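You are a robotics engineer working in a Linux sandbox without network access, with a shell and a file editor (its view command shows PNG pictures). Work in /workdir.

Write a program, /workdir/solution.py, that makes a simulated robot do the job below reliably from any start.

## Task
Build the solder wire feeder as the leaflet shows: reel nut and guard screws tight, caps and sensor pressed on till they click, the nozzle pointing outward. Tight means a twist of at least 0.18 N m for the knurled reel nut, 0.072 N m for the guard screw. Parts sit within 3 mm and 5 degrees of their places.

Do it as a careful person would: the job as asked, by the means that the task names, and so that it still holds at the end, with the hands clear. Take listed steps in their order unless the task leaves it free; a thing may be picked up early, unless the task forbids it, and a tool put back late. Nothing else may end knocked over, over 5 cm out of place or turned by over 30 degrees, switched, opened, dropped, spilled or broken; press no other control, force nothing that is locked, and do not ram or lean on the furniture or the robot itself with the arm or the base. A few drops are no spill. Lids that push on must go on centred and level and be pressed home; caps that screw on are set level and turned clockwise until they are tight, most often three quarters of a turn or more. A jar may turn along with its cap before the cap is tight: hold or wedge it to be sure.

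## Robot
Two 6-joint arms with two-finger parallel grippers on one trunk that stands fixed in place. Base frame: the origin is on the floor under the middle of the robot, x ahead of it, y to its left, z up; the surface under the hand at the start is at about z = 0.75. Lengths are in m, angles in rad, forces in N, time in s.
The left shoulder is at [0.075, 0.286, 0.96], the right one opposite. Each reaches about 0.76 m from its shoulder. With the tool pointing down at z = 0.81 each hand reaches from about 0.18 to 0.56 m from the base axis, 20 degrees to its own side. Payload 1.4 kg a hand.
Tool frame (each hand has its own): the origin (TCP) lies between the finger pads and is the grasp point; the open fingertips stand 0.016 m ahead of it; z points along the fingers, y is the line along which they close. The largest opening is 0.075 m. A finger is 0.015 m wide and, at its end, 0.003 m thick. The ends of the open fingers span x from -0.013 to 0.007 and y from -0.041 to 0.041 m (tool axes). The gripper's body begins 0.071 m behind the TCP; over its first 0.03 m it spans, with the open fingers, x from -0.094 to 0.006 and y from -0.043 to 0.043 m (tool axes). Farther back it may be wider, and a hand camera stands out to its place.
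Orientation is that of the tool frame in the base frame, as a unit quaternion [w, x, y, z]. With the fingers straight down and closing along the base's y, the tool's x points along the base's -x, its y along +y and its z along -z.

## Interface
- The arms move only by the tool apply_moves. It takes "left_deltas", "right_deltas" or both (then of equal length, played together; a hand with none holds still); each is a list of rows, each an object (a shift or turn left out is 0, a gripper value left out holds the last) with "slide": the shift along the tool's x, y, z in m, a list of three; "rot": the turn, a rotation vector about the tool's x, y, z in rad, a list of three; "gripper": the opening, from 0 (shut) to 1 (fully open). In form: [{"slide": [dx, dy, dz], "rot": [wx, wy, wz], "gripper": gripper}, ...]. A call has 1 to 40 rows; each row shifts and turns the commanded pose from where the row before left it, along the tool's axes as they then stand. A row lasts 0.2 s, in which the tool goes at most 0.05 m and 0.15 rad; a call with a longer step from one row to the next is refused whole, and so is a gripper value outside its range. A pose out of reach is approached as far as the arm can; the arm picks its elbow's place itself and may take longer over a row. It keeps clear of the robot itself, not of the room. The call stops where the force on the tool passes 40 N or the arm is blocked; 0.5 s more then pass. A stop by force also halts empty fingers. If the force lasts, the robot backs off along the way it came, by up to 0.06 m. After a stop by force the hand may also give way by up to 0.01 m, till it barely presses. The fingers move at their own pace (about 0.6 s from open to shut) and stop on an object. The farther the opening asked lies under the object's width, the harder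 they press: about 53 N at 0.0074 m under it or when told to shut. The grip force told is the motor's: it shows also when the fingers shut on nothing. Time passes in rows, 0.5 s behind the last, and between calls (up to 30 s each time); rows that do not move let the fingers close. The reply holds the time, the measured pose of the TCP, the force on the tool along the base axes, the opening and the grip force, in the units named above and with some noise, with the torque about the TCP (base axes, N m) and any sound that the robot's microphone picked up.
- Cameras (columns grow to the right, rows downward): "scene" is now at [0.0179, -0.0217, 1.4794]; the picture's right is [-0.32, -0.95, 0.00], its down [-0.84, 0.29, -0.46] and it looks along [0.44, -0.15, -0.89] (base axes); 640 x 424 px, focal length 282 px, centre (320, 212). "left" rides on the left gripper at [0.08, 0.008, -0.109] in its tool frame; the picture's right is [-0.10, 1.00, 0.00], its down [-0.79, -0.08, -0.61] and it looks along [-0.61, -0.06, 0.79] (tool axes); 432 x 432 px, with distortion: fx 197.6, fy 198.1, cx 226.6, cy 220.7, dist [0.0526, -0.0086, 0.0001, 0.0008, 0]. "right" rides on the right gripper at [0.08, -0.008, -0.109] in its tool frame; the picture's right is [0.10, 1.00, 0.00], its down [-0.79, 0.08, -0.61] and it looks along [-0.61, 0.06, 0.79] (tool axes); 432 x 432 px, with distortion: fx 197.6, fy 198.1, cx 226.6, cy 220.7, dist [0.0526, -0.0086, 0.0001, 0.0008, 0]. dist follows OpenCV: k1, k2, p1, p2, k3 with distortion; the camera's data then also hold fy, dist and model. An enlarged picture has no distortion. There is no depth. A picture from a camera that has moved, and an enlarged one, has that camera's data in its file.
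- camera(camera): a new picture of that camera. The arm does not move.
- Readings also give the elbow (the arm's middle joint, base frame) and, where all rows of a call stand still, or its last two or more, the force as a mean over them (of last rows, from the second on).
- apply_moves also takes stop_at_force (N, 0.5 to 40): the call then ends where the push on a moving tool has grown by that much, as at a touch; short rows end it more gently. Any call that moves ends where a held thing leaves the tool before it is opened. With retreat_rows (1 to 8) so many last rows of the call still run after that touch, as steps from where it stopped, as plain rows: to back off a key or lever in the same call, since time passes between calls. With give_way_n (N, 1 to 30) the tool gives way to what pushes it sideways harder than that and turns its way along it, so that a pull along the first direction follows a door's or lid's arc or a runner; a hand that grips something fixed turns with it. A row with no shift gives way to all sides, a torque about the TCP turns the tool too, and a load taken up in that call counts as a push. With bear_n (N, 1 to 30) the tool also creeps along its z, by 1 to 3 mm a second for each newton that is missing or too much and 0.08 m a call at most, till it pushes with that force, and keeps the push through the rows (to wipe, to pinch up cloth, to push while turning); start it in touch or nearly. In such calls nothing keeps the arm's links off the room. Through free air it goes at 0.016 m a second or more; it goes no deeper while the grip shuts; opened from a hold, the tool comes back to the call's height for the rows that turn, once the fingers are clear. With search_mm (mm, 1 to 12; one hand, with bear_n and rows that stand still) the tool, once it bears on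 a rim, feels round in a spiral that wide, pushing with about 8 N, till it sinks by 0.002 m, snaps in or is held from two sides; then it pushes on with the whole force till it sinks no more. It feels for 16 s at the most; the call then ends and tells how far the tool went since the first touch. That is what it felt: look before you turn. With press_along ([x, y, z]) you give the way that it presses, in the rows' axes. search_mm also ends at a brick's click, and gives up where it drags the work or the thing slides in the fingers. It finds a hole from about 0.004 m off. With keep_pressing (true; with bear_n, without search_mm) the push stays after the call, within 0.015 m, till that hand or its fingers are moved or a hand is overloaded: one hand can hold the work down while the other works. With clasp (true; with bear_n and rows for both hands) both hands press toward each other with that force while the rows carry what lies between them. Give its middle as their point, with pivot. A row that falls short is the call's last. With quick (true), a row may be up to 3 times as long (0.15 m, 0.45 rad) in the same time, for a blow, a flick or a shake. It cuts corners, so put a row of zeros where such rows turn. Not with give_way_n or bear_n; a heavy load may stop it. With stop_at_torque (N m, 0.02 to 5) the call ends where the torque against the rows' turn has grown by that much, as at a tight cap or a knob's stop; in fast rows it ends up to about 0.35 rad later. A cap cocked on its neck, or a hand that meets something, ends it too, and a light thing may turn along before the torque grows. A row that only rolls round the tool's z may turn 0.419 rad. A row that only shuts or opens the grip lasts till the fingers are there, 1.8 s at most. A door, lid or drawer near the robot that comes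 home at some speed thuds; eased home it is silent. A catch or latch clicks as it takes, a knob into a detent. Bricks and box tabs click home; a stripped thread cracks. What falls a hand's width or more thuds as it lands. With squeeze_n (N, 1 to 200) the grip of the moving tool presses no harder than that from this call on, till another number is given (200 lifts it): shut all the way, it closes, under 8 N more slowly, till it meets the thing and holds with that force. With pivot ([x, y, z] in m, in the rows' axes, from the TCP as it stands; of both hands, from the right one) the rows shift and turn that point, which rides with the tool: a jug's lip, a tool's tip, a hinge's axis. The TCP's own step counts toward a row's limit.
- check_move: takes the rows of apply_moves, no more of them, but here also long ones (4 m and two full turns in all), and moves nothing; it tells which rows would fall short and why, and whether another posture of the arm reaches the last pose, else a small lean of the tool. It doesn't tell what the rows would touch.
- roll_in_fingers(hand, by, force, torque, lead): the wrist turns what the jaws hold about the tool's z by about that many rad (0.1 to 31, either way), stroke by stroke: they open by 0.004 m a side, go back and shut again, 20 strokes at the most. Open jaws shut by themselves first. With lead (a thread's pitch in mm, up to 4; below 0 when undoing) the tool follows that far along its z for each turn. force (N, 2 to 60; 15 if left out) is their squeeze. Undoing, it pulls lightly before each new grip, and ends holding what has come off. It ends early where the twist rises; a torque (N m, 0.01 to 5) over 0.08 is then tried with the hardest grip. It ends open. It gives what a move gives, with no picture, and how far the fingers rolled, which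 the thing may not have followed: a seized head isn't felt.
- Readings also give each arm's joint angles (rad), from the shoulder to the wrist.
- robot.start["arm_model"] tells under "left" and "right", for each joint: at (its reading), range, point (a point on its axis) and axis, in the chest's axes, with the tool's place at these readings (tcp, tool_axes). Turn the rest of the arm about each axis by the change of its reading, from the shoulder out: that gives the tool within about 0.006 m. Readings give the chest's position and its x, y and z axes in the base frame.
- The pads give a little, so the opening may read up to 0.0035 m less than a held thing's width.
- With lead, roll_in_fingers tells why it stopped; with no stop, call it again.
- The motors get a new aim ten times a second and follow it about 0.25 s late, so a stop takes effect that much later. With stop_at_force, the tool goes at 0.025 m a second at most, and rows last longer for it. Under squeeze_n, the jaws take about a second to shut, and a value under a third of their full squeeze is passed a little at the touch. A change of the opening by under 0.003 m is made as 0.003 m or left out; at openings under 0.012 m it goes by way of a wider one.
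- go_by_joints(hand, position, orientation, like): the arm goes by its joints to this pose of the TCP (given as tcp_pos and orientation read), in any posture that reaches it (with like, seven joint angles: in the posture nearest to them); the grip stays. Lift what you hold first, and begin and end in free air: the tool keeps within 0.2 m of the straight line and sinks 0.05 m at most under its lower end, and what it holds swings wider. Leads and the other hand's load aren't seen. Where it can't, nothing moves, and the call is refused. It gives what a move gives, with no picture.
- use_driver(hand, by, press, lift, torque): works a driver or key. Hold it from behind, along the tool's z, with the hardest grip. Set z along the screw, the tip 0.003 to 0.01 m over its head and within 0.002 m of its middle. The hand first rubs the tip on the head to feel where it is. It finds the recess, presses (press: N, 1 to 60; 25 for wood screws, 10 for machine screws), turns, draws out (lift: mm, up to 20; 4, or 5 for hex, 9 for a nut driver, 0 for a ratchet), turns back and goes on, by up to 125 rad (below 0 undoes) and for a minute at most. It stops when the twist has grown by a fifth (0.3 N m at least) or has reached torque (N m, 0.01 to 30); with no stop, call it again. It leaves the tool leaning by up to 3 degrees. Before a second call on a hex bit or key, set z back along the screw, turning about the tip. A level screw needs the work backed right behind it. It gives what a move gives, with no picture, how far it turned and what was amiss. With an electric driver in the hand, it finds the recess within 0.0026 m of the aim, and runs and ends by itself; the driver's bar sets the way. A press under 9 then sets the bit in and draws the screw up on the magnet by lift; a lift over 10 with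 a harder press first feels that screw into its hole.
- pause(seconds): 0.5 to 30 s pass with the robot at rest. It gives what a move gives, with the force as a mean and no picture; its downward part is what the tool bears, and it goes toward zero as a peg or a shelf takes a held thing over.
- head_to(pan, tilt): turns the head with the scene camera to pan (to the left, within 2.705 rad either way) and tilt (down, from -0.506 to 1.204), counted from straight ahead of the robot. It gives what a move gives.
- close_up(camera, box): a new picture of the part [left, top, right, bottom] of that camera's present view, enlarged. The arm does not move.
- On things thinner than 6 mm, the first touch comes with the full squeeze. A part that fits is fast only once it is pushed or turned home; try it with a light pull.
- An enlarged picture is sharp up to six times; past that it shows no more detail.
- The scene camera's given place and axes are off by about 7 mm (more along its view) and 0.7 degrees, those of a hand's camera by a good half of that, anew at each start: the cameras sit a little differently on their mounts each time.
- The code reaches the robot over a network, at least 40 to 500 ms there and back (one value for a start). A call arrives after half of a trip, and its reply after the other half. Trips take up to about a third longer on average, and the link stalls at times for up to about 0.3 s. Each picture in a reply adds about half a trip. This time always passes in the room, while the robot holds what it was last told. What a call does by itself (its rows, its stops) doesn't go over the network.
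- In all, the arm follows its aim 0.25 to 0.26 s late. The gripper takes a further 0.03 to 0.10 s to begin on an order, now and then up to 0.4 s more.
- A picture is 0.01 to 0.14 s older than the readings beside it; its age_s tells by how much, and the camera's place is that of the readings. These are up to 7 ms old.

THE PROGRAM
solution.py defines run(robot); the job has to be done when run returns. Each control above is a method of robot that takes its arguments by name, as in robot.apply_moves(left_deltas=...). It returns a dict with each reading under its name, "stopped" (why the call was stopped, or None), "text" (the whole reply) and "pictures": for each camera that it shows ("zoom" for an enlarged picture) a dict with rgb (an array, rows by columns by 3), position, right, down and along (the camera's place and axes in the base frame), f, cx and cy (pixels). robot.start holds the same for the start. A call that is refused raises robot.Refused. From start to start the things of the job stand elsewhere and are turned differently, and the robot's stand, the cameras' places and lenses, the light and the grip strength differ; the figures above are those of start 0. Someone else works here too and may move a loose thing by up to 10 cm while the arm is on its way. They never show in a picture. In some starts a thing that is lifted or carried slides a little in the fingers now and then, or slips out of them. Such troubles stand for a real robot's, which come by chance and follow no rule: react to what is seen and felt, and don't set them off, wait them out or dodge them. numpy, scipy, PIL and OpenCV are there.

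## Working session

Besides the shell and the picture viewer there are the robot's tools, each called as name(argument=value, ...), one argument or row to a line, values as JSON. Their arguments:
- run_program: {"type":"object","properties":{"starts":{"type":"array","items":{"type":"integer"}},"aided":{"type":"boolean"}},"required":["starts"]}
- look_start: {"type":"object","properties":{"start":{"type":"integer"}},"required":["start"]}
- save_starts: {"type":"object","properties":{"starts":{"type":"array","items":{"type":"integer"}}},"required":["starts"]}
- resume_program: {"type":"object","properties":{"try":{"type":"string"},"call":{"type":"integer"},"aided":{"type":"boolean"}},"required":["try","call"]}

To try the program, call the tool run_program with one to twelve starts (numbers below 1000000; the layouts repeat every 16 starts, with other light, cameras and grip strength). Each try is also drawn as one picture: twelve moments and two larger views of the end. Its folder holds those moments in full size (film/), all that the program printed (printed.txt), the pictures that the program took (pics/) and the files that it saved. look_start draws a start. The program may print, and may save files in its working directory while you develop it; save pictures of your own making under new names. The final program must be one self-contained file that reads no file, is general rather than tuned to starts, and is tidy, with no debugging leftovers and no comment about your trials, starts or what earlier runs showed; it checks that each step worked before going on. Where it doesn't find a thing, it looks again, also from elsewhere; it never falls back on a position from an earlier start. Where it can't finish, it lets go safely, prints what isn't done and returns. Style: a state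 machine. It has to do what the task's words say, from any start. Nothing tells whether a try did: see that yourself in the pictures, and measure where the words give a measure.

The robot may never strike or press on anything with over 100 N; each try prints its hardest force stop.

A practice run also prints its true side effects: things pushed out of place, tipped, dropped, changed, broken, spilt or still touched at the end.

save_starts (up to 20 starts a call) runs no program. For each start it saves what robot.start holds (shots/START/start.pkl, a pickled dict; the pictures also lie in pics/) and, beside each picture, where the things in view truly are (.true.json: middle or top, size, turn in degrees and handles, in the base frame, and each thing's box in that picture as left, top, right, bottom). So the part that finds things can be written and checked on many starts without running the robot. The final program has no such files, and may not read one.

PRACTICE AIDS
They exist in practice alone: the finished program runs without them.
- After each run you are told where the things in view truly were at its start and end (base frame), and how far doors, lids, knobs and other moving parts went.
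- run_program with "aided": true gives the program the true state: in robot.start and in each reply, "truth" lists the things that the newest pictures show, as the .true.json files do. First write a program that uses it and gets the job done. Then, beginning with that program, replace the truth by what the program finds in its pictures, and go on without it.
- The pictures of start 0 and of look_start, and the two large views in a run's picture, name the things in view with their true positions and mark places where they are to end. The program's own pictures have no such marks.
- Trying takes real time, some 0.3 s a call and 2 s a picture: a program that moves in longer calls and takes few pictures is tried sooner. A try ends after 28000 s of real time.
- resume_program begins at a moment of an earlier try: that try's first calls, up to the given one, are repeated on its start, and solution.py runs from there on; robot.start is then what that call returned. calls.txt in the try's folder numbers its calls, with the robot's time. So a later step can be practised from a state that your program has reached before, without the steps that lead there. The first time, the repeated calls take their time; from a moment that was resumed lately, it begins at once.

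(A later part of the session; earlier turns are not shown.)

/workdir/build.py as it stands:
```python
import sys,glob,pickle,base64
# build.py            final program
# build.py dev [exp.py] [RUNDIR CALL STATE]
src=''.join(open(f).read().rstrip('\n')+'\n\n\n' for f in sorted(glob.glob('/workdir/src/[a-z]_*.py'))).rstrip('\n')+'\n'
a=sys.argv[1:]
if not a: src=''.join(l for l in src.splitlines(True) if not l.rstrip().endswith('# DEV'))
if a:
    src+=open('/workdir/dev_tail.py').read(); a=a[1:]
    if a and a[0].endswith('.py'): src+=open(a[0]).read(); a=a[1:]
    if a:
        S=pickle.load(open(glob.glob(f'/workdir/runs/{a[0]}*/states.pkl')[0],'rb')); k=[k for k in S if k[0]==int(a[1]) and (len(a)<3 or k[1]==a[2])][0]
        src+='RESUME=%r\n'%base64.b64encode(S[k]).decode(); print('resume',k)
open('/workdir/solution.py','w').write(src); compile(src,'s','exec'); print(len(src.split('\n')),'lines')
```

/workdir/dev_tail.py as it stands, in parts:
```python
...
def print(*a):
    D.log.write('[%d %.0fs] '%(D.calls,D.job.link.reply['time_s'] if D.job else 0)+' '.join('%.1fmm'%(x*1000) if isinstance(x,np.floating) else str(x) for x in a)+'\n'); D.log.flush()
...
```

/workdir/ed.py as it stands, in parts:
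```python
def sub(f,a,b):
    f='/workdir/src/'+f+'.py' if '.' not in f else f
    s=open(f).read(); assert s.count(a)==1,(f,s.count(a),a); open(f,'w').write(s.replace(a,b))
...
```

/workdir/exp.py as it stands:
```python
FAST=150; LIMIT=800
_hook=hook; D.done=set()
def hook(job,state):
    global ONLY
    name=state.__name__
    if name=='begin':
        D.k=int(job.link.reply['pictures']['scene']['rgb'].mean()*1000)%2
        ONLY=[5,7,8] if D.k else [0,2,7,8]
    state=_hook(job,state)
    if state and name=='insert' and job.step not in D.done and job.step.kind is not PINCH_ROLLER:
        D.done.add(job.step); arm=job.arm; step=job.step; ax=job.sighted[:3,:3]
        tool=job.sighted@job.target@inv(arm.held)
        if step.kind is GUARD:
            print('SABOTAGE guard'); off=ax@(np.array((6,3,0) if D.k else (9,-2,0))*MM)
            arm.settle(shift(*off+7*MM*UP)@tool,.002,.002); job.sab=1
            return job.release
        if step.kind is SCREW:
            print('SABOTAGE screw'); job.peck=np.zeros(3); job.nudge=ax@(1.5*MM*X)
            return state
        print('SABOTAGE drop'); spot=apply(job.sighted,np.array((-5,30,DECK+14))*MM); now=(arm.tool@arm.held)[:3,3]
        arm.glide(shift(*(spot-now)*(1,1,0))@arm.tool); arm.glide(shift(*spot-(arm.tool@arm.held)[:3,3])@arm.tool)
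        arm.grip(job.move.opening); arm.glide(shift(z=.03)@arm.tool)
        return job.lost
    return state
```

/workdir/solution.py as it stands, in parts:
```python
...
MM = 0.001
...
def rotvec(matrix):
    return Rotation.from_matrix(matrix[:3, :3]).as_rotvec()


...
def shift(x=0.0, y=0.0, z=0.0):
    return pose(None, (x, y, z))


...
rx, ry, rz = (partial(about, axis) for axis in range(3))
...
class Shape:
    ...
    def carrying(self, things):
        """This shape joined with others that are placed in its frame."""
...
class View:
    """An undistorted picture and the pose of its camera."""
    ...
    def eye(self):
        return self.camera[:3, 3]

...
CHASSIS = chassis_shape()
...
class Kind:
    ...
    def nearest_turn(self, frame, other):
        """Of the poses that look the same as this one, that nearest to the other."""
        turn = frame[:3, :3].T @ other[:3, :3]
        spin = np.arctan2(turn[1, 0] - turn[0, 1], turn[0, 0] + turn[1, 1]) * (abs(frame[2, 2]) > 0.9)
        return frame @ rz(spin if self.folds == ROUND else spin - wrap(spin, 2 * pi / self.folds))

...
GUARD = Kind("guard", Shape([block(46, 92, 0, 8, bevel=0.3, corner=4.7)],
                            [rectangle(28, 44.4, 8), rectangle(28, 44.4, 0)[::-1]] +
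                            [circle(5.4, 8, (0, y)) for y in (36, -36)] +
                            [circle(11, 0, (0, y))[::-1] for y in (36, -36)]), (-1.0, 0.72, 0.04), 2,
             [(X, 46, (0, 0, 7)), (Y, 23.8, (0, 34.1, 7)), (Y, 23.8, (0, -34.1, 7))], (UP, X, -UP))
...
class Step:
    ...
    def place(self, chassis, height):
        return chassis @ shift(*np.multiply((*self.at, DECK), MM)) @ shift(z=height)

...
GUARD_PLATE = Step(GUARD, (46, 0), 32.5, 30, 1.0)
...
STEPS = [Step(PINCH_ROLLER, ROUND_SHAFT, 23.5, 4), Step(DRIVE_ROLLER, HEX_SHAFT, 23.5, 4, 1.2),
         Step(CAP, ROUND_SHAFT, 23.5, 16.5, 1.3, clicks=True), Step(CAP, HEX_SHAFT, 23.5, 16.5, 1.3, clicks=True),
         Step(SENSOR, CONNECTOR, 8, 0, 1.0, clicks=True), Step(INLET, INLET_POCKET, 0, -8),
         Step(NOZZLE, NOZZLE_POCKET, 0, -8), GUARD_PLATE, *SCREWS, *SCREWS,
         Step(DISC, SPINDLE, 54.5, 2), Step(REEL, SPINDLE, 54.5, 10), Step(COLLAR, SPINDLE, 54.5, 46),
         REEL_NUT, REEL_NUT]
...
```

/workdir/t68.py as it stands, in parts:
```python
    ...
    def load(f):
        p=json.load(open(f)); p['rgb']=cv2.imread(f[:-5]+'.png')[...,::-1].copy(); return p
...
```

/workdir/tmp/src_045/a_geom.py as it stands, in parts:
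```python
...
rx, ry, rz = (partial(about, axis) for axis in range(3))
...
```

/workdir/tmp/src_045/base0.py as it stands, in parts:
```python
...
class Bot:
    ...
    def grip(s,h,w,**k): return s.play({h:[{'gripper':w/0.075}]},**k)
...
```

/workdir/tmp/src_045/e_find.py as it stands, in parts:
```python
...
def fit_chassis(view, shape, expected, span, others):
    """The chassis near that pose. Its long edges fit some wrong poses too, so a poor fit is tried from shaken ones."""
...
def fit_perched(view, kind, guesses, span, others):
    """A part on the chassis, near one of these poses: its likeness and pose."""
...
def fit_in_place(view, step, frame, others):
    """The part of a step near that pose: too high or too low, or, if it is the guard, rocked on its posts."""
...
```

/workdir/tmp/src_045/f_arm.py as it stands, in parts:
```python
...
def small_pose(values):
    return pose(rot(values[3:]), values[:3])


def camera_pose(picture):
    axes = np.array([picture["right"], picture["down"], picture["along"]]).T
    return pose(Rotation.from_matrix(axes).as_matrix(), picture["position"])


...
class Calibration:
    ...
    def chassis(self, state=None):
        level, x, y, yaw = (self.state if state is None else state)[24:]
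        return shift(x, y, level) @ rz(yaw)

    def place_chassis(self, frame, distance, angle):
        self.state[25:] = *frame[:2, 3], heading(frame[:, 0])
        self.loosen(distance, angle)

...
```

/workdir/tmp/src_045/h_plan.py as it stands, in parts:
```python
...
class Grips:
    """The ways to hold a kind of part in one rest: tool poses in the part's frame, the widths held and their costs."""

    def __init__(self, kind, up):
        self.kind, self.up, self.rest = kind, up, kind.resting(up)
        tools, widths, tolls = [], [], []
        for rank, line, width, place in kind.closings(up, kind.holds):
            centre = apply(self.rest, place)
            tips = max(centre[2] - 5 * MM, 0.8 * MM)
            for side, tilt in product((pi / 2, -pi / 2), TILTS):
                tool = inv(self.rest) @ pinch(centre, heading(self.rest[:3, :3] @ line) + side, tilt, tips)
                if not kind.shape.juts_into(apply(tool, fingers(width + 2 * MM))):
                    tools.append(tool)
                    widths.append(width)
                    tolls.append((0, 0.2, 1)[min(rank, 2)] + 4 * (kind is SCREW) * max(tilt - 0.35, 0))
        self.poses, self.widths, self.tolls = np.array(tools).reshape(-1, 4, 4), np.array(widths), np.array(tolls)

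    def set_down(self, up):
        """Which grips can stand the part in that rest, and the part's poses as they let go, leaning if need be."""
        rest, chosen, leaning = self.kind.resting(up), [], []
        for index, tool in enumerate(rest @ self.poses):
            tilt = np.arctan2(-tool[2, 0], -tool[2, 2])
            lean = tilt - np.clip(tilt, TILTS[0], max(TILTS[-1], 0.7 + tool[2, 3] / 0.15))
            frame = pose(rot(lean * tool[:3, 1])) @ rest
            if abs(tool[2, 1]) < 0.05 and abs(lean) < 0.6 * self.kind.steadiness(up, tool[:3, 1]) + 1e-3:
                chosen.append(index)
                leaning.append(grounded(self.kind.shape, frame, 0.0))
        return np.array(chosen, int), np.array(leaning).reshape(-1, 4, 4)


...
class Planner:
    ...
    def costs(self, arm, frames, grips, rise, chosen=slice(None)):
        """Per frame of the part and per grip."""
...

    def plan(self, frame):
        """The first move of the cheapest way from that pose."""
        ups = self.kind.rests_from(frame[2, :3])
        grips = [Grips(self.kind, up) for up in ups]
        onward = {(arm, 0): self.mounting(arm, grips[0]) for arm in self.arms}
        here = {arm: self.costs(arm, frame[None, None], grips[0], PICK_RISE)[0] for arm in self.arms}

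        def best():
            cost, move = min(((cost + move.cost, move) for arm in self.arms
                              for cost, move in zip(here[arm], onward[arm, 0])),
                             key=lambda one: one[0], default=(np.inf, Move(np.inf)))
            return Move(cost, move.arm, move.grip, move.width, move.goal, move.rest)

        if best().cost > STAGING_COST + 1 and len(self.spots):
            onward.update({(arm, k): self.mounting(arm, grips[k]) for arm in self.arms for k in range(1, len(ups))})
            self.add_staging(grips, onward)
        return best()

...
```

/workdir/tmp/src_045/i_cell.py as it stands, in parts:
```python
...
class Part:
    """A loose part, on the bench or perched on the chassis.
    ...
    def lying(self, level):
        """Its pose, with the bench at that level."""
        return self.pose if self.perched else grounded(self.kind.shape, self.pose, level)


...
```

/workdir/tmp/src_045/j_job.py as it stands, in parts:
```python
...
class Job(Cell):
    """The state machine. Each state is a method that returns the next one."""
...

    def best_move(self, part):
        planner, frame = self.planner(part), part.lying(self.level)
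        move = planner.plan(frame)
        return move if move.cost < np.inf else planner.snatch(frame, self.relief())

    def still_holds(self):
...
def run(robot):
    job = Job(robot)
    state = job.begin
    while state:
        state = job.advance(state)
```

```bash
cd /workdir && sed -n '160,210p' src/d_models.py && sed -n '/^class Relief/,$p' src/g_room.py && cat runs/045_start126/pics/387_zoom.json runs/045_start126/pics/370_zoom.json && sed -n '/^def fit_perched/,/^def /p;/^def fit_in_place/,/^def /p' src/e_find.py; ls t*.py | tr '\n' ' '
```

```text
                              [circle(3.2, 22.2, (0, y)) for y in (9, -9)], boxes=3), (-0.46, -0.14, 0.23), 2,
              [(X, 16, (0, 0, 11)), (Y, 28, (0, 0, 11)), (UP, 22, (0, 0, 11))], (X, UP, Y, -UP))
GUARD = Kind("guard", Shape([block(46, 92, 0, 8, bevel=0.3, corner=4.7)],
                            [rectangle(28, 44.4, 8), rectangle(28, 44.4, 0)[::-1]] +
                            [circle(5.4, 8, (0, y)) for y in (36, -36)] +
                            [circle(11, 0, (0, y))[::-1] for y in (36, -36)]), (-1.0, 0.72, 0.04), 2,
             [(X, 46, (0, 0, 7)), (Y, 23.8, (0, 34.1, 7)), (Y, 23.8, (0, -34.1, 7))], (UP, X, -UP))
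SCREW = Kind("guard screw", Shape([np.vstack([circle(d, z, sides=16) for d, z in ((9.1, 12), (9.1, 14.9), (7.4, 16))]),
                                   np.vstack([circle(3.3, 0), circle(4.9, 0.9), circle(4.9, 12)])],
                                  [circle(7.4, 16), circle(5.9, 16)], spacing=0.5,
                                  ridges=[circle(4.9, z, sides=16) for z in np.arange(1.4, 11.5, 0.4)]),
             (-0.36, -0.09, 0.06), ROUND, [(None, 9, (0, 0, 14.6)), (UP, 16.5, (0, 0, 8))], [(1, 0, 0.2), -UP],
             tilt_cost=0.6, makeshifts=[(None, 4.9, (0, 0, 4.5))])
SCREW_CORE = Shape([cylinder(7.3, 12, 15.6, sides=16), cylinder(3.3, 0.2, 12, sides=16)], spacing=5)


class Step:
    """A part's place on the chassis. Heights are those of its foot, in mm over the deck.

    It meets the chassis at entry, where it may be off by play, is let go at release and ends at seat: by itself,
    pressed till it clicks, or turned down a thread of that pitch to that torque with the fingertips just over floor."""

    def __init__(self, kind, at, entry, seat, play=1.8, clicks=False, release=None, floor=0, pitch=0.0, torque=0.0,
                 squeeze=0):
        self.kind, self.at, self.clicks, self.torque, self.squeeze = kind, at, clicks, torque, squeeze
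        self.entry, self.seat, self.play, self.floor, self.pitch = np.multiply((entry, seat, play, floor, pitch), MM)
        self.release = self.seat if release is None else release * MM
        self.shallow = self.entry - self.release < 3.5 * MM
        self.rise = (66 * MM if at == SPINDLE else self.entry) - self.release + 0.012 + min(kind.shape.high[0], 0.014)

    def place(self, chassis, height):
        return chassis @ shift(*np.multiply((*self.at, DECK), MM)) @ shift(z=height)

    def goals(self, chassis):
        return self.place(chassis, self.release) @ rz(np.arange(self.kind.folds) * 2 * pi / self.kind.folds)


GUARD_PLATE = Step(GUARD, (46, 0), 32.5, 30, 1.0)
SCREWS = [Step(SCREW, post, 38, 26, 0.7, release=34, floor=38, pitch=0.8, torque=0.12, squeeze=25) for post in POSTS]
REEL_NUT = Step(NUT, SPINDLE, 66, 56, 1.2, release=63, floor=65, pitch=1.25, torque=0.3, squeeze=15)
# The leaflet's order. A threaded part comes up twice: to be set on and to be tightened.
STEPS = [Step(PINCH_ROLLER, ROUND_SHAFT, 23.5, 4), Step(DRIVE_ROLLER, HEX_SHAFT, 23.5, 4, 1.2),
         Step(CAP, ROUND_SHAFT, 23.5, 16.5, 1.3, clicks=True), Step(CAP, HEX_SHAFT, 23.5, 16.5, 1.3, clicks=True),
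         Step(SENSOR, CONNECTOR, 8, 0, 1.0, clicks=True), Step(INLET, INLET_POCKET, 0, -8),
         Step(NOZZLE, NOZZLE_POCKET, 0, -8), GUARD_PLATE, *SCREWS, *SCREWS,
         Step(DISC, SPINDLE, 54.5, 2), Step(REEL, SPINDLE, 54.5, 10), Step(COLLAR, SPINDLE, 54.5, 46),
         REEL_NUT, REEL_NUT]
class Relief:
    """How high things stand, on grids that widen them by 1, 3, 6, 12 and 24 mm."""

    CORNER, EXTENT = np.array([-0.1, -0.85]), np.array([1.1, 1.6])
    CELLS = {1: MM, 3: MM, 6: 2 * MM, 12: 4 * MM, 24: 8 * MM}

    def __init__(self, level, slabs):
        self.level, self.layers = level, {}
        for margin, cell in self.CELLS.items():
            heights = np.full(np.int32(self.EXTENT / cell), level + (margin > 6) * 4 * MM, np.float32)
            for outline, top in sorted(slabs, key=lambda slab: slab[1]):
                cv2.fillPoly(heights, [np.int32((outline - self.CORNER) / cell)[:, ::-1]], float(top + margin * MM / 2))
            self.layers[margin] = cv2.dilate(heights, disc(round(margin * MM / cell)))

    def height(self, points, margin):
        layer = self.layers[margin]
        i, j = (((points[..., k] - self.CORNER[k]) / self.CELLS[margin]).astype(np.int32).clip(0, layer.shape[k] - 1)
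                for k in (0, 1))
        return layer[i, j]

    def hit(self, points, margin):
        """For each cloud of points, whether one of them is within that margin of something."""
        return (self.height(points, margin) > points[..., 2]).any(-1)

    def crowding(self, tools, opening):
        """What it costs to have the gripper at each pose: nothing in the open, endless in a collision."""
        cost = np.zeros(len(tools))
        for points, tolls in ((BODY, {6: np.inf, 12: 2.0, 24: 0.3}), (fingers(opening), {1: np.inf, 3: 1.0, 6: 0.3}),
                              (LINE_OF_SIGHT, {1: 2.0})):
            for chosen in np.array_split(np.flatnonzero(cost < np.inf), len(tools) // 1000 + 1):
                cloud = apply(np.float32(tools[chosen]), points)
                for margin, toll in tolls.items():
                    cost[chosen] += np.where(self.hit(cloud, margin), toll, 0)
        return cost

    def cost(self, arm, tools, opening, rise):
        """What it costs that arm to come down to each pose from that much above it."""
        flat = tools.reshape(-1, 4, 4)
        cost = np.maximum(strain(arm, flat), strain(arm, shift(z=rise) @ flat))
        reached = cost < np.inf
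        cost[reached] += self.crowding(flat[reached], opening)
        clear = cost < np.inf
        limbs = limb_points(arm, arm.solve(flat[clear]))
        cost[clear] += np.where(self.hit(limbs, 12), np.inf, self.hit(limbs, 24))
        return cost.reshape(tools.shape[:-2])

    def roomy(self, tool, opening):
        """That opening, made wider if the fingers stay well clear of everything at that pose."""
        wider = np.minimum(opening + np.array([10, 5]) * MM, FULLY_OPEN)
        return next((one for one in wider if not self.hit(apply(shift(z=4 * MM) @ tool, fingers(one)), 6)), opening)

    def route(self, arm, goal, opening):
        """Legs of joint angles to the goal's: up, across and down, no higher and no farther drawn in than needed.

        A low goal is always come down to, since the soft joints swing on at the end of a long leg."""
        ends, best = np.array([arm.joints, goal]), (np.inf, None)
        load = apply(arm.held, arm.holding.shape.point[::5]) if arm.holding else np.zeros((0, 3))
        hand = np.vstack([fingers(opening), load])
        drawn_in = np.c_[ends[:, 0], [PARKED[1:5]] * 2, ends[:, 5]]
        overhead = min(arm.tool_at(goal)[2, 3] + 0.03, self.level + 0.2)
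        for stops, height in product(([], [1], [0], [0, 1]), self.level + np.array([0, 0.06, 0.085, 0.11, 0.14, 0.17, 0.2])):
            up, down = ascent(arm, ends[0], height), ascent(arm, goal, max(height, overhead))
            corners = [up[-1], *drawn_in[stops], down[-1]]
            across = np.vstack([np.linspace(a, b, 30) for a, b in zip(corners, corners[1:])])
            legs, hits = [up, across, down[::-1]], 0
            for leg, margins in zip(legs, ((1, 6, 6), (12, 24, 24), (1, 6, 6))):
                tools = arm.tool_at(leg)
                for points, margin in zip((apply(tools, hand), apply(tools, BODY), limb_points(arm, leg)), margins):
                    hits += self.hit(points, margin).sum() + 20 * self.hit(points, 1).sum()
            best = min(best, (hits, [leg for leg in legs if np.ptp(leg, axis=0).max() > 0.015] or legs[1:2]),
                       key=lambda one: one[0])
            if not hits:
                break
        return best[1]


def ascent(arm, joints, height):
    """Joint angles on the way straight up from these toward that height, as far as the elbow stays bent."""
    tool = arm.tool_at(joints)
    way = arm.line(tool, shift(z=max(height - tool[2, 3], 0)) @ tool)
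    way[0] = joints
    return way[way[:, 2] >= min(joints[2], 0.6)]


def strain(arm, tools):
    """What it costs an arm to hold each pose: more near its limits and on the far side, endless beyond them."""
    room = slack(arm.solve(tools))
    cost = np.exp(-room.clip(0) / (0.1, 0.1, 0.2, 0.06, 0.3, 0.15)) @ (1, 1, 3, 1, 1, 1)
    return np.where(room.min(-1) > 0.03, cost + 4 * (arm.side * tools[..., 1, 3]).clip(0), np.inf)
{"position": [0.3828, -0.1646, 0.9773], "right": [-0.0265, 0.9996, 0.0138], "down": [0.684, 0.0079, 0.7295], "along": [0.729, 0.0288, -0.6839], "f": 563.5, "cx": 87.2, "cy": 331.7, "age_s": 0.04}{"position": [0.4418, -0.1524, 1.0858], "right": [-0.7499, -0.661, -0.0285], "down": [-0.5912, 0.6502, 0.4771], "along": [-0.2968, 0.3747, -0.8783], "f": 686.4, "cx": 337.4, "cy": 621.2, "age_s": 0.047}def fit_perched(view, kind, guesses, span, others):
    """A part on the chassis, near one of these poses: its likeness and pose."""
    shape = kind.shape
    matches = sorted(((*slide_match(view, shape, guess, others, span), guess) for guess in guesses), key=lambda one: -one[1])
    starts = [standing(view.eye, shape, frame, apply(guess, shape.cloud)[:, 2].min()) for frame, _, guess in matches[:20]]
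    leeway = (0.01,) * 3 + (0.2,) * 3 if kind is GUARD else (0.01, 0.01, 0.001, 0.008, 0.008, 0.2)
    fit = max(fits_from(view, shape, starts, leeway, 0.003, others, 14),
              key=lambda one: one.merit * (1 if kind is GUARD or upright(one.pose) else 0.88))
    colour = colour_of(view, view.mask([(shape, fit.pose)], -2))
    shown = min(1.0, fit.length / (view.outline(shape, fit.pose)[3].sum() + 1) / 0.5)
    return 0.0 if colour is None else fit.quality * shown / (1 + (kind.mismatch(colour) / 4) ** 4), fit.pose


def fit_held(view, kind, expected, tool, others):
def fit_in_place(view, step, frame, others):
    """The part of a step near that pose: too high or too low, or, if it is the guard, rocked on its posts."""
    shape, fits = step.kind.shape, []
    starts = [shift(z=rise * MM) @ frame for rise in range(-6 if step.pitch else 0, 11, 2)]
    leeway = (0.0007, 0.0007, 0.004, 0.02, 0.02, 0.03)
    if step is GUARD_PLATE:
        starts += [frame @ turned(np.eye(4), ry(side * angle), (side * 4 * MM, 0, 2.5 * MM))
                   for side, angle in product((1, -1), radians(np.arange(4, 33, 4)))]
        leeway = (0.0007, 0.0007, 0.001, 0.02, 0.05, 0.03)
    for start in sorted(starts, key=lambda start: -slide_match(view, shape, start, others, 0.0015)[1])[:3]:
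        rough = Fit([view], shape, start, leeway, others, axes=frame[:3, :3], reach=12)
        fits.append(Fit([view], shape, rough.pose, leeway, others, start, frame[:3, :3], reach=4))
    return max(fits, key=lambda fit: fit.quality)


def grounded(shape, frame, level):
t1.py t10.py t11.py t12.py t13.py t14.py t15.py t16.py t17.py t18.py t2.py t20.py t21.py t22.py t23.py t24.py t25.py t26.py t27.py t28.py t29.py t3.py t30.py t31.py t32.py t33.py t34.py t35.py t36.py t37.py t38.py t39.py t4.py t40.py t41.py t42.py t43.py t44.py t45.py t46.py t47.py t48.py t49.py t5.py t50.py t51.py t52.py t53.py t54.py t55.py t56.py t57.py t58.py t59.py t6.py t60.py t61.py t62.py t63.py t64.py t65.py t66.py t67.py t68.py t69.py t7.py t70.py t71.py t72.py t73.py t74.py t75.py t76.py t8.py t9.py truth.py 
```

```bash
cd /workdir && export OMP_NUM_THREADS=1 && sed -n '/def look/,/^    def /p' src/f_arm.py && sed -n '/^def fit_chassis/,/^def /p' src/e_find.py && cat > t77.py <<'E'
import json,glob,sys,cv2,numpy as np,time
from solution import *
def V(k):
    f=glob.glob('runs/045_start126/pics/%03d_*.json'%k)[0]; p=json.load(open(f)); p['rgb']=cv2.imread(f[:-4]+'png')[...,::-1].copy()
    return View(p,camera_pose(p))
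true=shift(0.525,-0.134,0.75)@rz(radians(177))
fitted={s:s.place(np.eye(4),s.seat) for s in STEPS[:7]}
shape=CHASSIS.carrying([(s.kind.shape,p) for s,p in fitted.items()])
home=GUARD_PLATE.place(np.eye(4),GUARD_PLATE.seat)
def show(v,items,name):
    im=np.ascontiguousarray(v.rgb[...,::-1].clip(0,255).astype(np.uint8)) if hasattr(v,'rgb') else None
rng=np.random.default_rng(0)
for a,b in ((298,299),(341,342),(348,349),(356,357),(369,370),(383,384)):
    va,vb=V(a),V(b)
    best=max((fit_chassis(va,shape,true,sp,[(GUARD.shape,true@home,2*MM)]) for sp in (0.03,0.045)),key=lambda f:f.quality)
    ch=best.pose
    best=fit_chassis(va,shape,ch,0.008,[(GUARD.shape,ch@home,2*MM)]); ch=best.pose
    f=fit_in_place(vb,GUARD_PLATE,ch@home,[(shape,ch,MM)])
    d=inv(ch@home)@f.pose
    guesses=[ch@home@small_pose(o) for o in rng.normal(0,(0.004,)*3+(0.12,)*3,(60,6))]
    s,p=fit_perched(vb,GUARD,guesses,0.014,[(shape,ch,MM)]); e=inv(ch@home)@GUARD.nearest_turn(p,ch@home)
    print(a,'chassis q %.2f'%best.quality,'in place q %.2f'%f.quality,(d[:3,3]*1000).round(1),degrees(rotvec(d)).round(1),'| perched %.2f'%s,(e[:3,3]*1000).round(1),degrees(rotvec(e)).round(1),flush=True)
E
time python t77.py
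```

```text
    def look(self, points, border=0.0):
        """An enlarged picture of these points and a border round them."""
        seen = apply(inv(self.tool @ self.mount), points)
        flat = seen[:, :2] / seen[:, 2:].clip(0.02)
        pixels = flat * (1 + self.lens["dist"][0] * (flat ** 2).sum(1, keepdims=True).clip(0, 2)) * self.lens["f"]
        pixels = (pixels + (self.lens["cx"], self.lens["cy"])).clip(0, 432)
        half = int(np.clip(np.ptp(pixels, axis=0).max() / 2 + border * self.lens["f"] / seen[:, 2].mean(), 36, 200))
        u, v = np.clip((pixels.min(0) + pixels.max(0)) / 2, half, 432 - half).astype(int).tolist()
        picture = self.link("close_up", camera=self.name, box=[u - half, v - half, u + half, v + half])["pictures"]["zoom"]
        return View(picture, self.tool @ self.mount)

    def find_camera(self):
def fit_chassis(view, shape, expected, span, others):
    """The chassis near that pose. Its long edges fit some wrong poses too, so a poor fit is tried from shaken ones."""
    leeway, middle = np.repeat((span / 2, 2.5 * span), 3), apply(expected, shape.middle)

    def refined(start):
        rough = Fit([view], shape, start, leeway, others, reach=np.clip(500 * span, 5, 16))
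        return Fit([view], shape, rough.pose, leeway, others, expected=start, reach=4)

    fits = [refined(expected), refined(slide_match(view, shape, expected, others, span)[0])]
    for shakes in np.random.default_rng(0).normal(0, 0.6 * leeway, (3 if span > 0.01 else 1, 20, 6)):
        if max(fit.quality for fit in fits) < 0.78:
            shaken = [turned(expected, small_pose(shake), middle) for shake in shakes]
            matches = [slide_match(view, shape, frame, others, span) for frame in shaken]
            fits += [refined(start) for start, _ in sorted(matches, key=lambda one: -one[1])[:4]]
    return max(fits, key=lambda fit: fit.quality)


def find_tool_stand(coarse, fine, level):Traceback (most recent call last):
  File "/workdir/t77.py", line 22, in <module>
    print(a,'chassis q %.2f'%best.quality,'in place q %.2f'%f.quality,(d[:3,3]*1000).round(1),degrees(rotvec(d)).round(1),'| perched %.2f'%s,(e[:3,3]*1000).round(1),degrees(rotvec(e)).round(1),flush=True)
                                                                                              ^^^^^^^
NameError: name 'degrees' is not defined

real	0m25.192s
user	0m23.005s
sys	0m2.023s
```

```bash
cd /workdir && export OMP_NUM_THREADS=1 && sed -i 's/^from solution import \*/from solution import *\ndegrees=np.degrees/' t77.py && sed -i 's/^for a,b in .*/for a,b in [eval(sys.argv[1])]:/' t77.py && for p in 298,299 341,342 348,349 356,357 369,370 383,384; do python t77.py $p & done; wait; nproc
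```

```text
298 chassis q 0.91 in place q 0.86 [ 0.  -0.3 -0.5] [0.3 0.1 0.1] | perched 0.86 [ 0.  -0.3 -0.5] [0.3 0.  0.1]
356 chassis q 0.90 in place q 0.94 [-0.6 -0.   0.3] [ -0.  -13.5  -0.1] | perched 0.94 [-1.8 -0.3 -0.2] [ -0.3 -13.2   0.7]
369 chassis q 0.87 in place q 0.98 [0.1 0.1 0.2] [ -0.3 -12.8  -0. ] | perched 0.99 [-0.1  0.2 -0.9] [ -1.8 -12.5   0.5]
341 chassis q 0.92 in place q 0.87 [-0.6 -0.2 -0.2] [ 0.1 -0.4 -0.1] | perched 0.88 [-2.1  0.1 -0.8] [-0.6  0.1  1.5]
383 chassis q 0.86 in place q 0.98 [-0.1  0.6 -0.3] [ -0.7 -13.4   0.3] | perched 0.97 [-0.2  0.4 -0.5] [ -0.7 -13.2   0.3]
348 chassis q 0.93 in place q 0.89 [ 0.6 -0.   0.3] [  0.7 -14.3  -1.1] | perched 0.79 [-10.6 -10.7  -2.3] [  0.7 -11.   -3.1]
1
```

```bash
cd /workdir && export OMP_NUM_THREADS=1 && cat runs/043_start110/printed.txt | head -30; python - <<'E'
import re
T=[int(l.split()[0]) for l in open('/workdir/runs/043_start110/printed.txt') if "guard isn't in" in l or 'The guard is on' in l]
print(T)
import subprocess,os
subprocess.run(['python','t72.py','043_start110',str(T[1]),str(T[2]+1),'8','.45'],env=dict(os.environ,O='a'))
subprocess.run(['python','t72.py','043_start110',str(T[3]),str(T[4]+1),'8','.45'],env=dict(os.environ,O='b'))
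import cv2,numpy as np
cv2.imwrite('tmp/a.png',np.vstack([cv2.imread('tmp/a.png'),cv2.imread('tmp/b.png')]))
E
ls shots | tr '\n' ' '; head -c 1500 t76.py
```

```text
  123 s  The pinch roller is on.
  164 s  The drive roller is on.
  203 s  The roller cap is on.
  238 s  The roller cap is on.
  322 s  The sensor is on.
  352 s  The inlet guide is on.
  392 s  The nozzle is on.
  436 s  The guard is on.
  537 s  The guard isn't in its place.
  655 s  The guard is on.
  715 s  The guard isn't in its place.
  836 s  The guard is on.
  889 s  The guard screw hasn't gone on.
  925 s  The guard screw is on.
 1007 s  The grip on the guard screw didn't work out.
 1030 s  The grip on the guard screw didn't work out.
 1047 s  The grip on the guard screw didn't work out.
 1128 s  The guard screw is on.
 1389 s  The guard screw is tight.
 1679 s  The guard screw is tight.
 1730 s  The brake disc is on.
 1806 s  The reel is on.
 1914 s  The collar is on.
 1971 s  The reel nut is on.
 2272 s  The reel nut is tight.
The feeder is built.
8
8
[436, 537, 655, 715, 836]
0 1 10 11 12 13 14 15 2 3 4 5 6 7 8 9 from dv import *
for r in ('042_start97','042_start99'):
    S=pickle.load(open(rundir(r)+'/states.pkl','rb'))
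    for k in [k for k in S if k[1] in('hover','pick')][::3]:
        j=state(r,*k); a=j.arm
        goal=shift(z=j.step.rise)@j.move.goal@inv(a.held) if k[1]=='hover' else shift(z=PICK_RISE)@j.part.pose@j.move.approach
        legs=j.relief().route(a,a.nearest(goal),a.width); T=[a.tool_at(l) for l in legs]
        print(k,j.step.kind.name,len(legs),'last leg',(T[-1][0,:3,3]-T[-1][-1,:3,3])*1000,'end',gap(T[-1][-1],goal)[0].round(4),'rows',len(a.rows(legs)))
```

View /workdir/tmp/a.png

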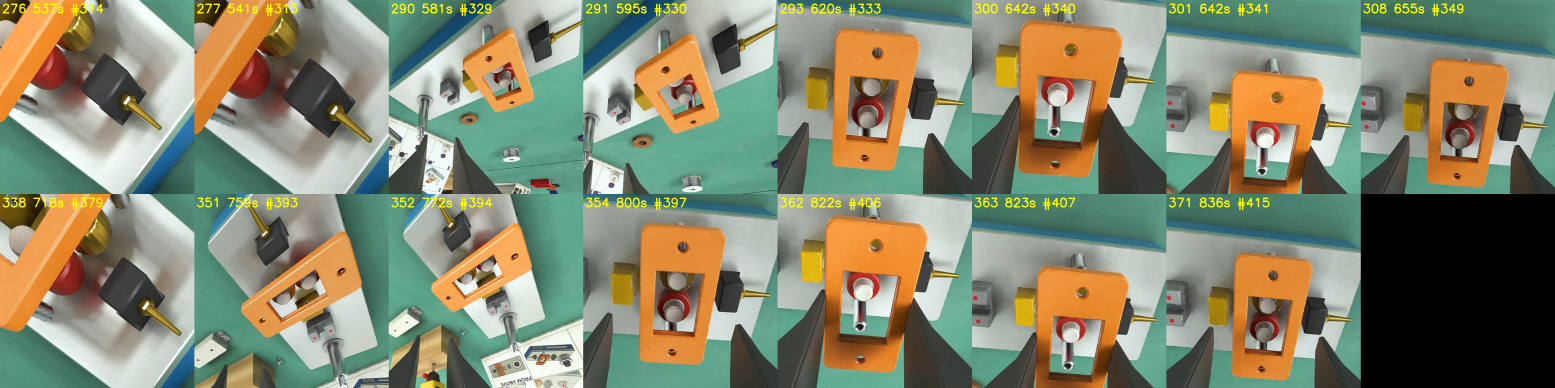

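```bash
cd /workdir && export OMP_NUM_THREADS=1 && cat ed.py | head -20; ls shots/3 shots/3/pics; sed -n '/^class Link/,/^class /p' src/f_arm.py | head -50; sed -n '/^class Arm/,/def find_camera/p' src/f_arm.py | head -70; cat dv.py | head -40
```

```text
def sub(f,a,b):
    f='/workdir/src/'+f+'.py' if '.' not in f else f
    s=open(f).read(); assert s.count(a)==1,(f,s.count(a),a); open(f,'w').write(s.replace(a,b))
def between(f,a,b,new):
    f='/workdir/src/'+f+'.py' if '.' not in f else f
    s=open(f).read(); assert s.count(a)==1,(f,s.count(a),a); i=s.index(a); j=len(s) if b is None else s.index(b,i+len(a)); open(f,'w').write(s[:i]+new+s[j:])
shots/3:
pics
start.pkl

shots/3/pics:
000_left.json
000_left.png
000_left.true.json
000_right.json
000_right.png
000_right.true.json
000_scene.json
000_scene.png
000_scene.true.json
class Link:
    """The robot and the latest of each of its readings."""

    def __init__(self, robot):
        self.robot, self.reply, self.clicks, self.bumps = robot, robot.start, 0, 0

    def stopped_by(self, cause):
        return cause in (self.reply.get("stopped") or "")

    def __call__(self, control, **arguments):
        try:
            reply = getattr(self.robot, control)(**arguments)
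        except self.robot.Refused as refusal:
            raise Stuck(f"the robot refused {control}: {refusal}") from None
        self.reply = {**self.reply, **reply}
        self.bumps += self.stopped_by(OVERLOAD)
        self.clicks += any(line.startswith("heard") and ("snap" in line or "click" in line)
                           for line in reply["text"].splitlines())
        return reply


class Arm:
class Arm:
    """One arm. Poses are those of the real tool: the readings, corrected by offsets of the joints and the tool."""

    def __init__(self, link, name, calibration):
        self.link, self.name, self.side, self.calibration = link, name, SIDES[name], calibration
        self.lens = {key: value for key, value in link.reply["pictures"][name].items() if key != "rgb"}
        self.mount = inv(self.read) @ camera_pose(self.lens)
        self.aim, self.holding, self.held, self.doubt = self.read, None, None, 0.0

    def reading(self, what):
        return np.array(self.link.reply[f"{self.name}_{what}"])

    @property
    def offsets(self):
        return self.calibration.state[self.calibration.share(self.name)]

    @property
    def read(self):
        return pose(Rotation.from_quat(np.roll(self.reading("orientation"), -1)).as_matrix(), self.reading("tcp_pos"))

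    @property
    def joints(self):
        return inverse(self.side, self.read)

    @property
    def width(self):
        return float(self.reading("gripper_width"))

    @property
    def tool(self):
        return self.tool_at(self.joints)

    @property
    def aimed(self):
        return self.tool_at(inverse(self.side, self.aim))

    @property
    def push(self):
        """How hard the hand bears down."""
        return self.reading("ft_force")[2]

    def tool_at(self, joints, offsets=None):
        offsets = self.offsets if offsets is None else offsets
        return forward(self.side, joints + offsets[:6]) @ small_pose(offsets[6:])

    def solve(self, tools):
        return inverse(self.side, tools @ inv(small_pose(self.offsets[6:]))) - self.offsets[:6]

    def nearest(self, tools):
        return self.solve(tools).clip(LIMITS[:, 0] + 0.01, LIMITS[:, 1] - 0.01)

    def jaws(self, margin=0.5 * MM):
        return jaws_shape(round(self.width / MM)), self.tool, margin

    def in_hand(self):
        """The jaws and what they hold, as things that hide others."""
        return [self.jaws(1.5 * MM)] + ([(self.holding.shape, self.tool @ self.held, MM)] if self.holding else [])

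    def line(self, start, end):
        """The joint angles along the straight way between two poses."""
        return self.nearest(np.array([blend(start, end, share) for share in np.linspace(0, 1, 12)]))

    def rows(self, legs, pace=1.0):
        """Rows along legs of joint angles, eased at the ends of each; the aim moves on with them."""
        rows = []
        for leg in legs:
            poses = forward(self.side, leg)
            effort = np.cumsum([0] + [max(np.divide(gap(a, b), (ROW_SLIDE, ROW_TURN))) + 1e-9
                                      for a, b in zip(poses, poses[1:])])
            speed = np.ones(int(effort[-1] / (0.96 * pace) + 2.25))
import pickle, json, glob, os, sys
_g={'__name__':'sol'}
for _f in sorted(glob.glob('/workdir/src/[a-z]_*.py')): exec(compile(open(_f).read(),_f,'exec'),_g)
_g['KINDS']=tuple(_g[k] for k in 'DISC COLLAR NUT PINCH_ROLLER DRIVE_ROLLER REEL CAP INLET NOZZLE SENSOR GUARD SCREW'.split())
globals().update({k:v for k,v in _g.items() if k!='__name__'})
def campose(pic): return camera_pose(pic)
def ortho(T): return T
def view_of(pic): return View(pic,campose(pic))
def view_file(f):
    p=json.load(open(f+'.json')); p['rgb']=cv2.imread(f+'.png')[...,::-1].copy(); return view_of(p)
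def loads(b,robot=None):
    import io
    class U(pickle.Unpickler):
        def persistent_load(self,p):
            t,i=p
            return robot if t=='robot' else KINDS[i] if t=='kind' else STEPS[i] if t=='step' else KINDS[i].shape if t=='shape' else jaws_shape(i) if t=='jaws' else CHASSIS.carrying([(KINDS[k].shape,np.array(p)) for k,p in i]) if t=='asm' else _g[i]
    return U(io.BytesIO(b)).load()
def rundir(r): return glob.glob(f'/workdir/runs/{r}*')[0]
def shots(r):
    d=rundir(r); S=loads(open(d+'/views.pkl','rb').read())
    for s in S: s['view']=View(dict(s,rgb=cv2.imread(d+'/v%03d.jpg'%s['tag'])[...,::-1]),s['camera'])
    return S
def state(r,call,name=None):
    import zlib
    S=pickle.load(open(rundir(r)+'/states.pkl','rb')); k=[k for k in S if k[0]==call and name in(None,k[1])][0]
    return loads(zlib.decompress(S[k]))[2]
def delta(a,b,m=np.zeros(3),ax=np.eye(3)): return '%s %s'%((apply(a,m)-apply(b,m))@ax*1000,degrees(rotvec(a@inv(b)))@ax)
def draw(v,items,k=1,others=(),text=''):
    im=cv2.resize(np.uint8(v.rgb.clip(0,255)),None,fx=k,fy=k,interpolation=cv2.INTER_CUBIC)
    for sh,T in items:
        _,px,n,l=v.outline(sh,T,others,most=5000)
        for p in px: cv2.circle(im,tuple(np.int32(((p+.5)*k-.5)*8)),4,(255,0,255),-1,cv2.LINE_AA,3)
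    cv2.putText(im,text,(4,16),0,.55,(255,255,0),2)
    return im
def sheet(ims,cols,f='/workdir/tmp/a.png',scale=1):
    h=max(i.shape[0] for i in ims); w=max(i.shape[1] for i in ims)
    M=np.zeros((h*((len(ims)+cols-1)//cols),w*cols,3),np.uint8)
    for k,i in enumerate(ims): M[k//cols*h:k//cols*h+i.shape[0],k%cols*w:k%cols*w+i.shape[1]]=i
    if scale!=1: M=cv2.resize(M,None,fx=scale,fy=scale,interpolation=cv2.INTER_AREA)
    cv2.imwrite(f,M[...,::-1])
```

```bash
cd /workdir && export OMP_NUM_THREADS=1 && PYTHONPATH=. python - <<'E'
from ed import *
sub('h_plan','''    """The ways to hold a kind of part in one rest: tool poses in the part's frame, the widths held and their costs."""

    def __init__(self, kind, up):''','''    """The ways to hold a kind of part in one rest: tool poses in the part's frame, the widths held and their costs.

    lesser is what it costs on top not to use the kind's best hold."""

    def __init__(self, kind, up, lesser=0.0):''')
sub('h_plan','''tolls.append((0, 0.2, 1)[min(rank, 2)] + 4''','''tolls.append((0, 0.2 + lesser, 1 + lesser)[min(rank, 2)] + 4''')
sub('h_plan','''    def plan(self, frame):''','''    def plan(self, frame, lesser=0.0):''')
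sub('h_plan','''grips = [Grips(self.kind, up) for up in ups]''','''grips = [Grips(self.kind, up, lesser) for up in ups]''')
sub('j_job','''    def best_move(self, part):
        planner, frame = self.planner(part), part.lying(self.level)
        move = planner.plan(frame)
''','''    def best_move(self, part):
        """A guard on the chassis may be caught on something there, so it is taken about its middle if at all possible."""
        planner, frame = self.planner(part), part.lying(self.level)
        move = planner.plan(frame, 8.0 * (part.perched and part.kind is GUARD))
''')
E
cat > t78.py <<'E'
from dv import *
class R:
    class Refused(Exception): pass
for s in range(16):
    r=R(); r.start=pickle.load(open('shots/%d/start.pkl'%s,'rb'))
    tr={}
    for f in glob.glob('shots/%d/pics/*.true.json'%s):
        d=json.load(open(f)); d=d if isinstance(d,list) else list(d.values())[0] if len(d)==1 else d
        for t in (d if isinstance(d,list) else [v for v in d.values() if isinstance(v,list)][0]): tr[t['name']]=t
    c=tr['feeder chassis']
    if s==0: print(c)
    j=Job(r); k=[k for k in c if 'turn' in k or 'yaw' in k][0]
    ch=shift(*c['middle'][:2],0.75)@rz(radians(c[k])); j.calibration.place_chassis(ch,0.001,0.001)
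    j.fitted={st:st.place(np.eye(4),st.seat) for st in STEPS[:7]}; j.todo=list(STEPS[7:])
    j.bench=np.array([(0.2,-0.7,0.75),(0.9,-0.7,0.75),(0.9,0.5,0.75),(0.2,0.5,0.75)])
    out=[]
    for rock in (13,-13):
        p=Part(GUARD,j.chassis@GUARD_PLATE.place(np.eye(4),GUARD_PLATE.seat)@ry(radians(rock)),True)
        a=j.planner(p).plan(p.pose); b=j.best_move(p)
        out.append(' -> '.join('w%2.0f c%.1f%s t%+.0f'%(m.width*1000,m.cost,' STAGE'*(m.rest is not None)+' SNATCH'*(m.goal is None),degrees(np.arccos(-m.grip[2,2]))) for m in (a,b)))
    print(s,c['middle'][:2],c[k],' | '.join(out),flush=True)
E
time python t78.py
```

```text
{'name': 'feeder chassis', 'centre': [0.345, -0.157, 0.806], 'size': [0.23, 0.096, 0.112], 'yaw': 57.0, 'tilt': 0, 'foot_top_z': [0.75, 0.862], 'box': [1, 132, 172, 239]}
Traceback (most recent call last):
  File "/workdir/t78.py", line 13, in <module>
    ch=shift(*c['middle'][:2],0.75)@rz(radians(c[k])); j.calibration.place_chassis(ch,0.001,0.001)
              ~^^^^^^^^^^
KeyError: 'middle'

real	0m1.189s
user	0m1.116s
sys	0m0.065s
```

```bash
cd /workdir && export OMP_NUM_THREADS=1 && sed -i "s/c\['middle'\]/c['centre']/g" t78.py && time python t78.py
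```

```text
{'name': 'feeder chassis', 'centre': [0.345, -0.157, 0.806], 'size': [0.23, 0.096, 0.112], 'yaw': 57.0, 'tilt': 0, 'foot_top_z': [0.75, 0.862], 'box': [1, 132, 172, 239]}
0 [0.345, -0.157] 57.0 w46 c0.1 t+0 -> w46 c0.1 t+0 | w46 c0.1 t+0 -> w46 c0.1 t+0
1 [0.465, -0.18] 81.0 w24 c0.4 t+10 -> w46 c0.5 t+10 | w46 c0.3 t+10 -> w46 c0.3 t+10
2 [0.41, -0.144] -88.0 w46 c0.1 t+0 -> w46 c0.1 t+0 | w46 c0.1 t+0 -> w46 c0.1 t+0
3 [0.445, -0.145] -1.0 w46 c0.9 t+20 -> w46 c0.9 t+20 | w46 c0.3 t+0 -> w46 c0.3 t+0
4 [0.445, -0.212] -90.0 w46 c0.1 t+0 -> w46 c0.1 t+0 | w46 c0.2 t+0 -> w46 c0.2 t+0
5 [0.462, -0.236] 10.0 w24 c0.8 t+20 -> w24 c8.8 t+20 | w46 c0.2 t+0 -> w46 c0.2 t+0
6 [0.56, -0.227] 125.0 w24 c0.5 t+0 -> w46 c0.5 t+20 | w46 c0.7 t+20 -> w46 c0.7 t+20
7 [0.484, -0.067] 143.0 w24 c0.4 t+0 -> w46 c0.4 t+10 | w24 c0.5 t+10 -> w46 c0.5 t+20
8 [0.48, 0.001] 39.0 w46 c1.1 t+28 -> w46 c1.1 t+28 | w46 c0.9 t+28 -> w46 c0.9 t+28
9 [0.552, -0.18] -4.0 w24 c2.2 t+44 -> w24 c10.2 t+44 | w24 c1.7 t+28 -> w24 c9.7 t+28
10 [0.461, -0.128] 31.0 w24 c1.0 t+28 -> w46 c2.6 t+44 | w46 c0.4 t+0 -> w46 c0.4 t+0
11 [0.335, -0.232] -10.0 w46 c0.1 t+0 -> w46 c0.1 t+0 | w46 c0.1 t+0 -> w46 c0.1 t+0
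12 [0.418, -0.284] 176.0 w46 c0.2 t+0 -> w46 c0.2 t+0 | w46 c0.1 t+0 -> w46 c0.1 t+0
13 [0.388, -0.169] -96.0 w46 c0.1 t+0 -> w46 c0.1 t+0 | w46 c0.1 t+0 -> w46 c0.1 t+0
14 [0.525, -0.134] 177.0 w46 c0.3 t+0 -> w46 c0.3 t+0 | w24 c0.7 t+20 -> w46 c0.9 t+20
15 [0.454, -0.034] -90.0 w46 c0.3 t+10 -> w46 c0.3 t+10 | w46 c0.5 t+20 -> w46 c0.5 t+20
real	0m8.177s
user	0m7.767s
sys	0m0.334s
```

```bash
cd /workdir && python build.py && python -c "import solution" && diff tmp/solution_045.py solution.py; awk 'length>125' solution.py | head; cp solution.py tmp/solution_046.py && cp -r src tmp/src_046
```

```text
2481 lines
1425c1425
<     """The ways to hold a kind of part in one rest: tool poses in the part's frame, the widths held and their costs."""
---
>     """The ways to hold a kind of part in one rest: tool poses in the part's frame, the widths held and their costs.
1427c1427,1429
<     def __init__(self, kind, up):
---
>     lesser is what it costs on top not to use the kind's best hold."""
> 
>     def __init__(self, kind, up, lesser=0.0):
1438c1440
<                     tolls.append((0, 0.2, 1)[min(rank, 2)] + 4 * (kind is SCREW) * max(tilt - 0.35, 0))
---
>                     tolls.append((0, 0.2 + lesser, 1 + lesser)[min(rank, 2)] + 4 * (kind is SCREW) * max(tilt - 0.35, 0))
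1517c1519
<     def plan(self, frame):
---
>     def plan(self, frame, lesser=0.0):
1520c1522
<         grips = [Grips(self.kind, up) for up in ups]
---
>         grips = [Grips(self.kind, up, lesser) for up in ups]
1989a1992
>         """A guard on the chassis may be caught on something there, so it is taken about its middle if at all possible."""
1991c1994
<         move = planner.plan(frame)
---
>         move = planner.plan(frame, 8.0 * (part.perched and part.kind is GUARD))
```

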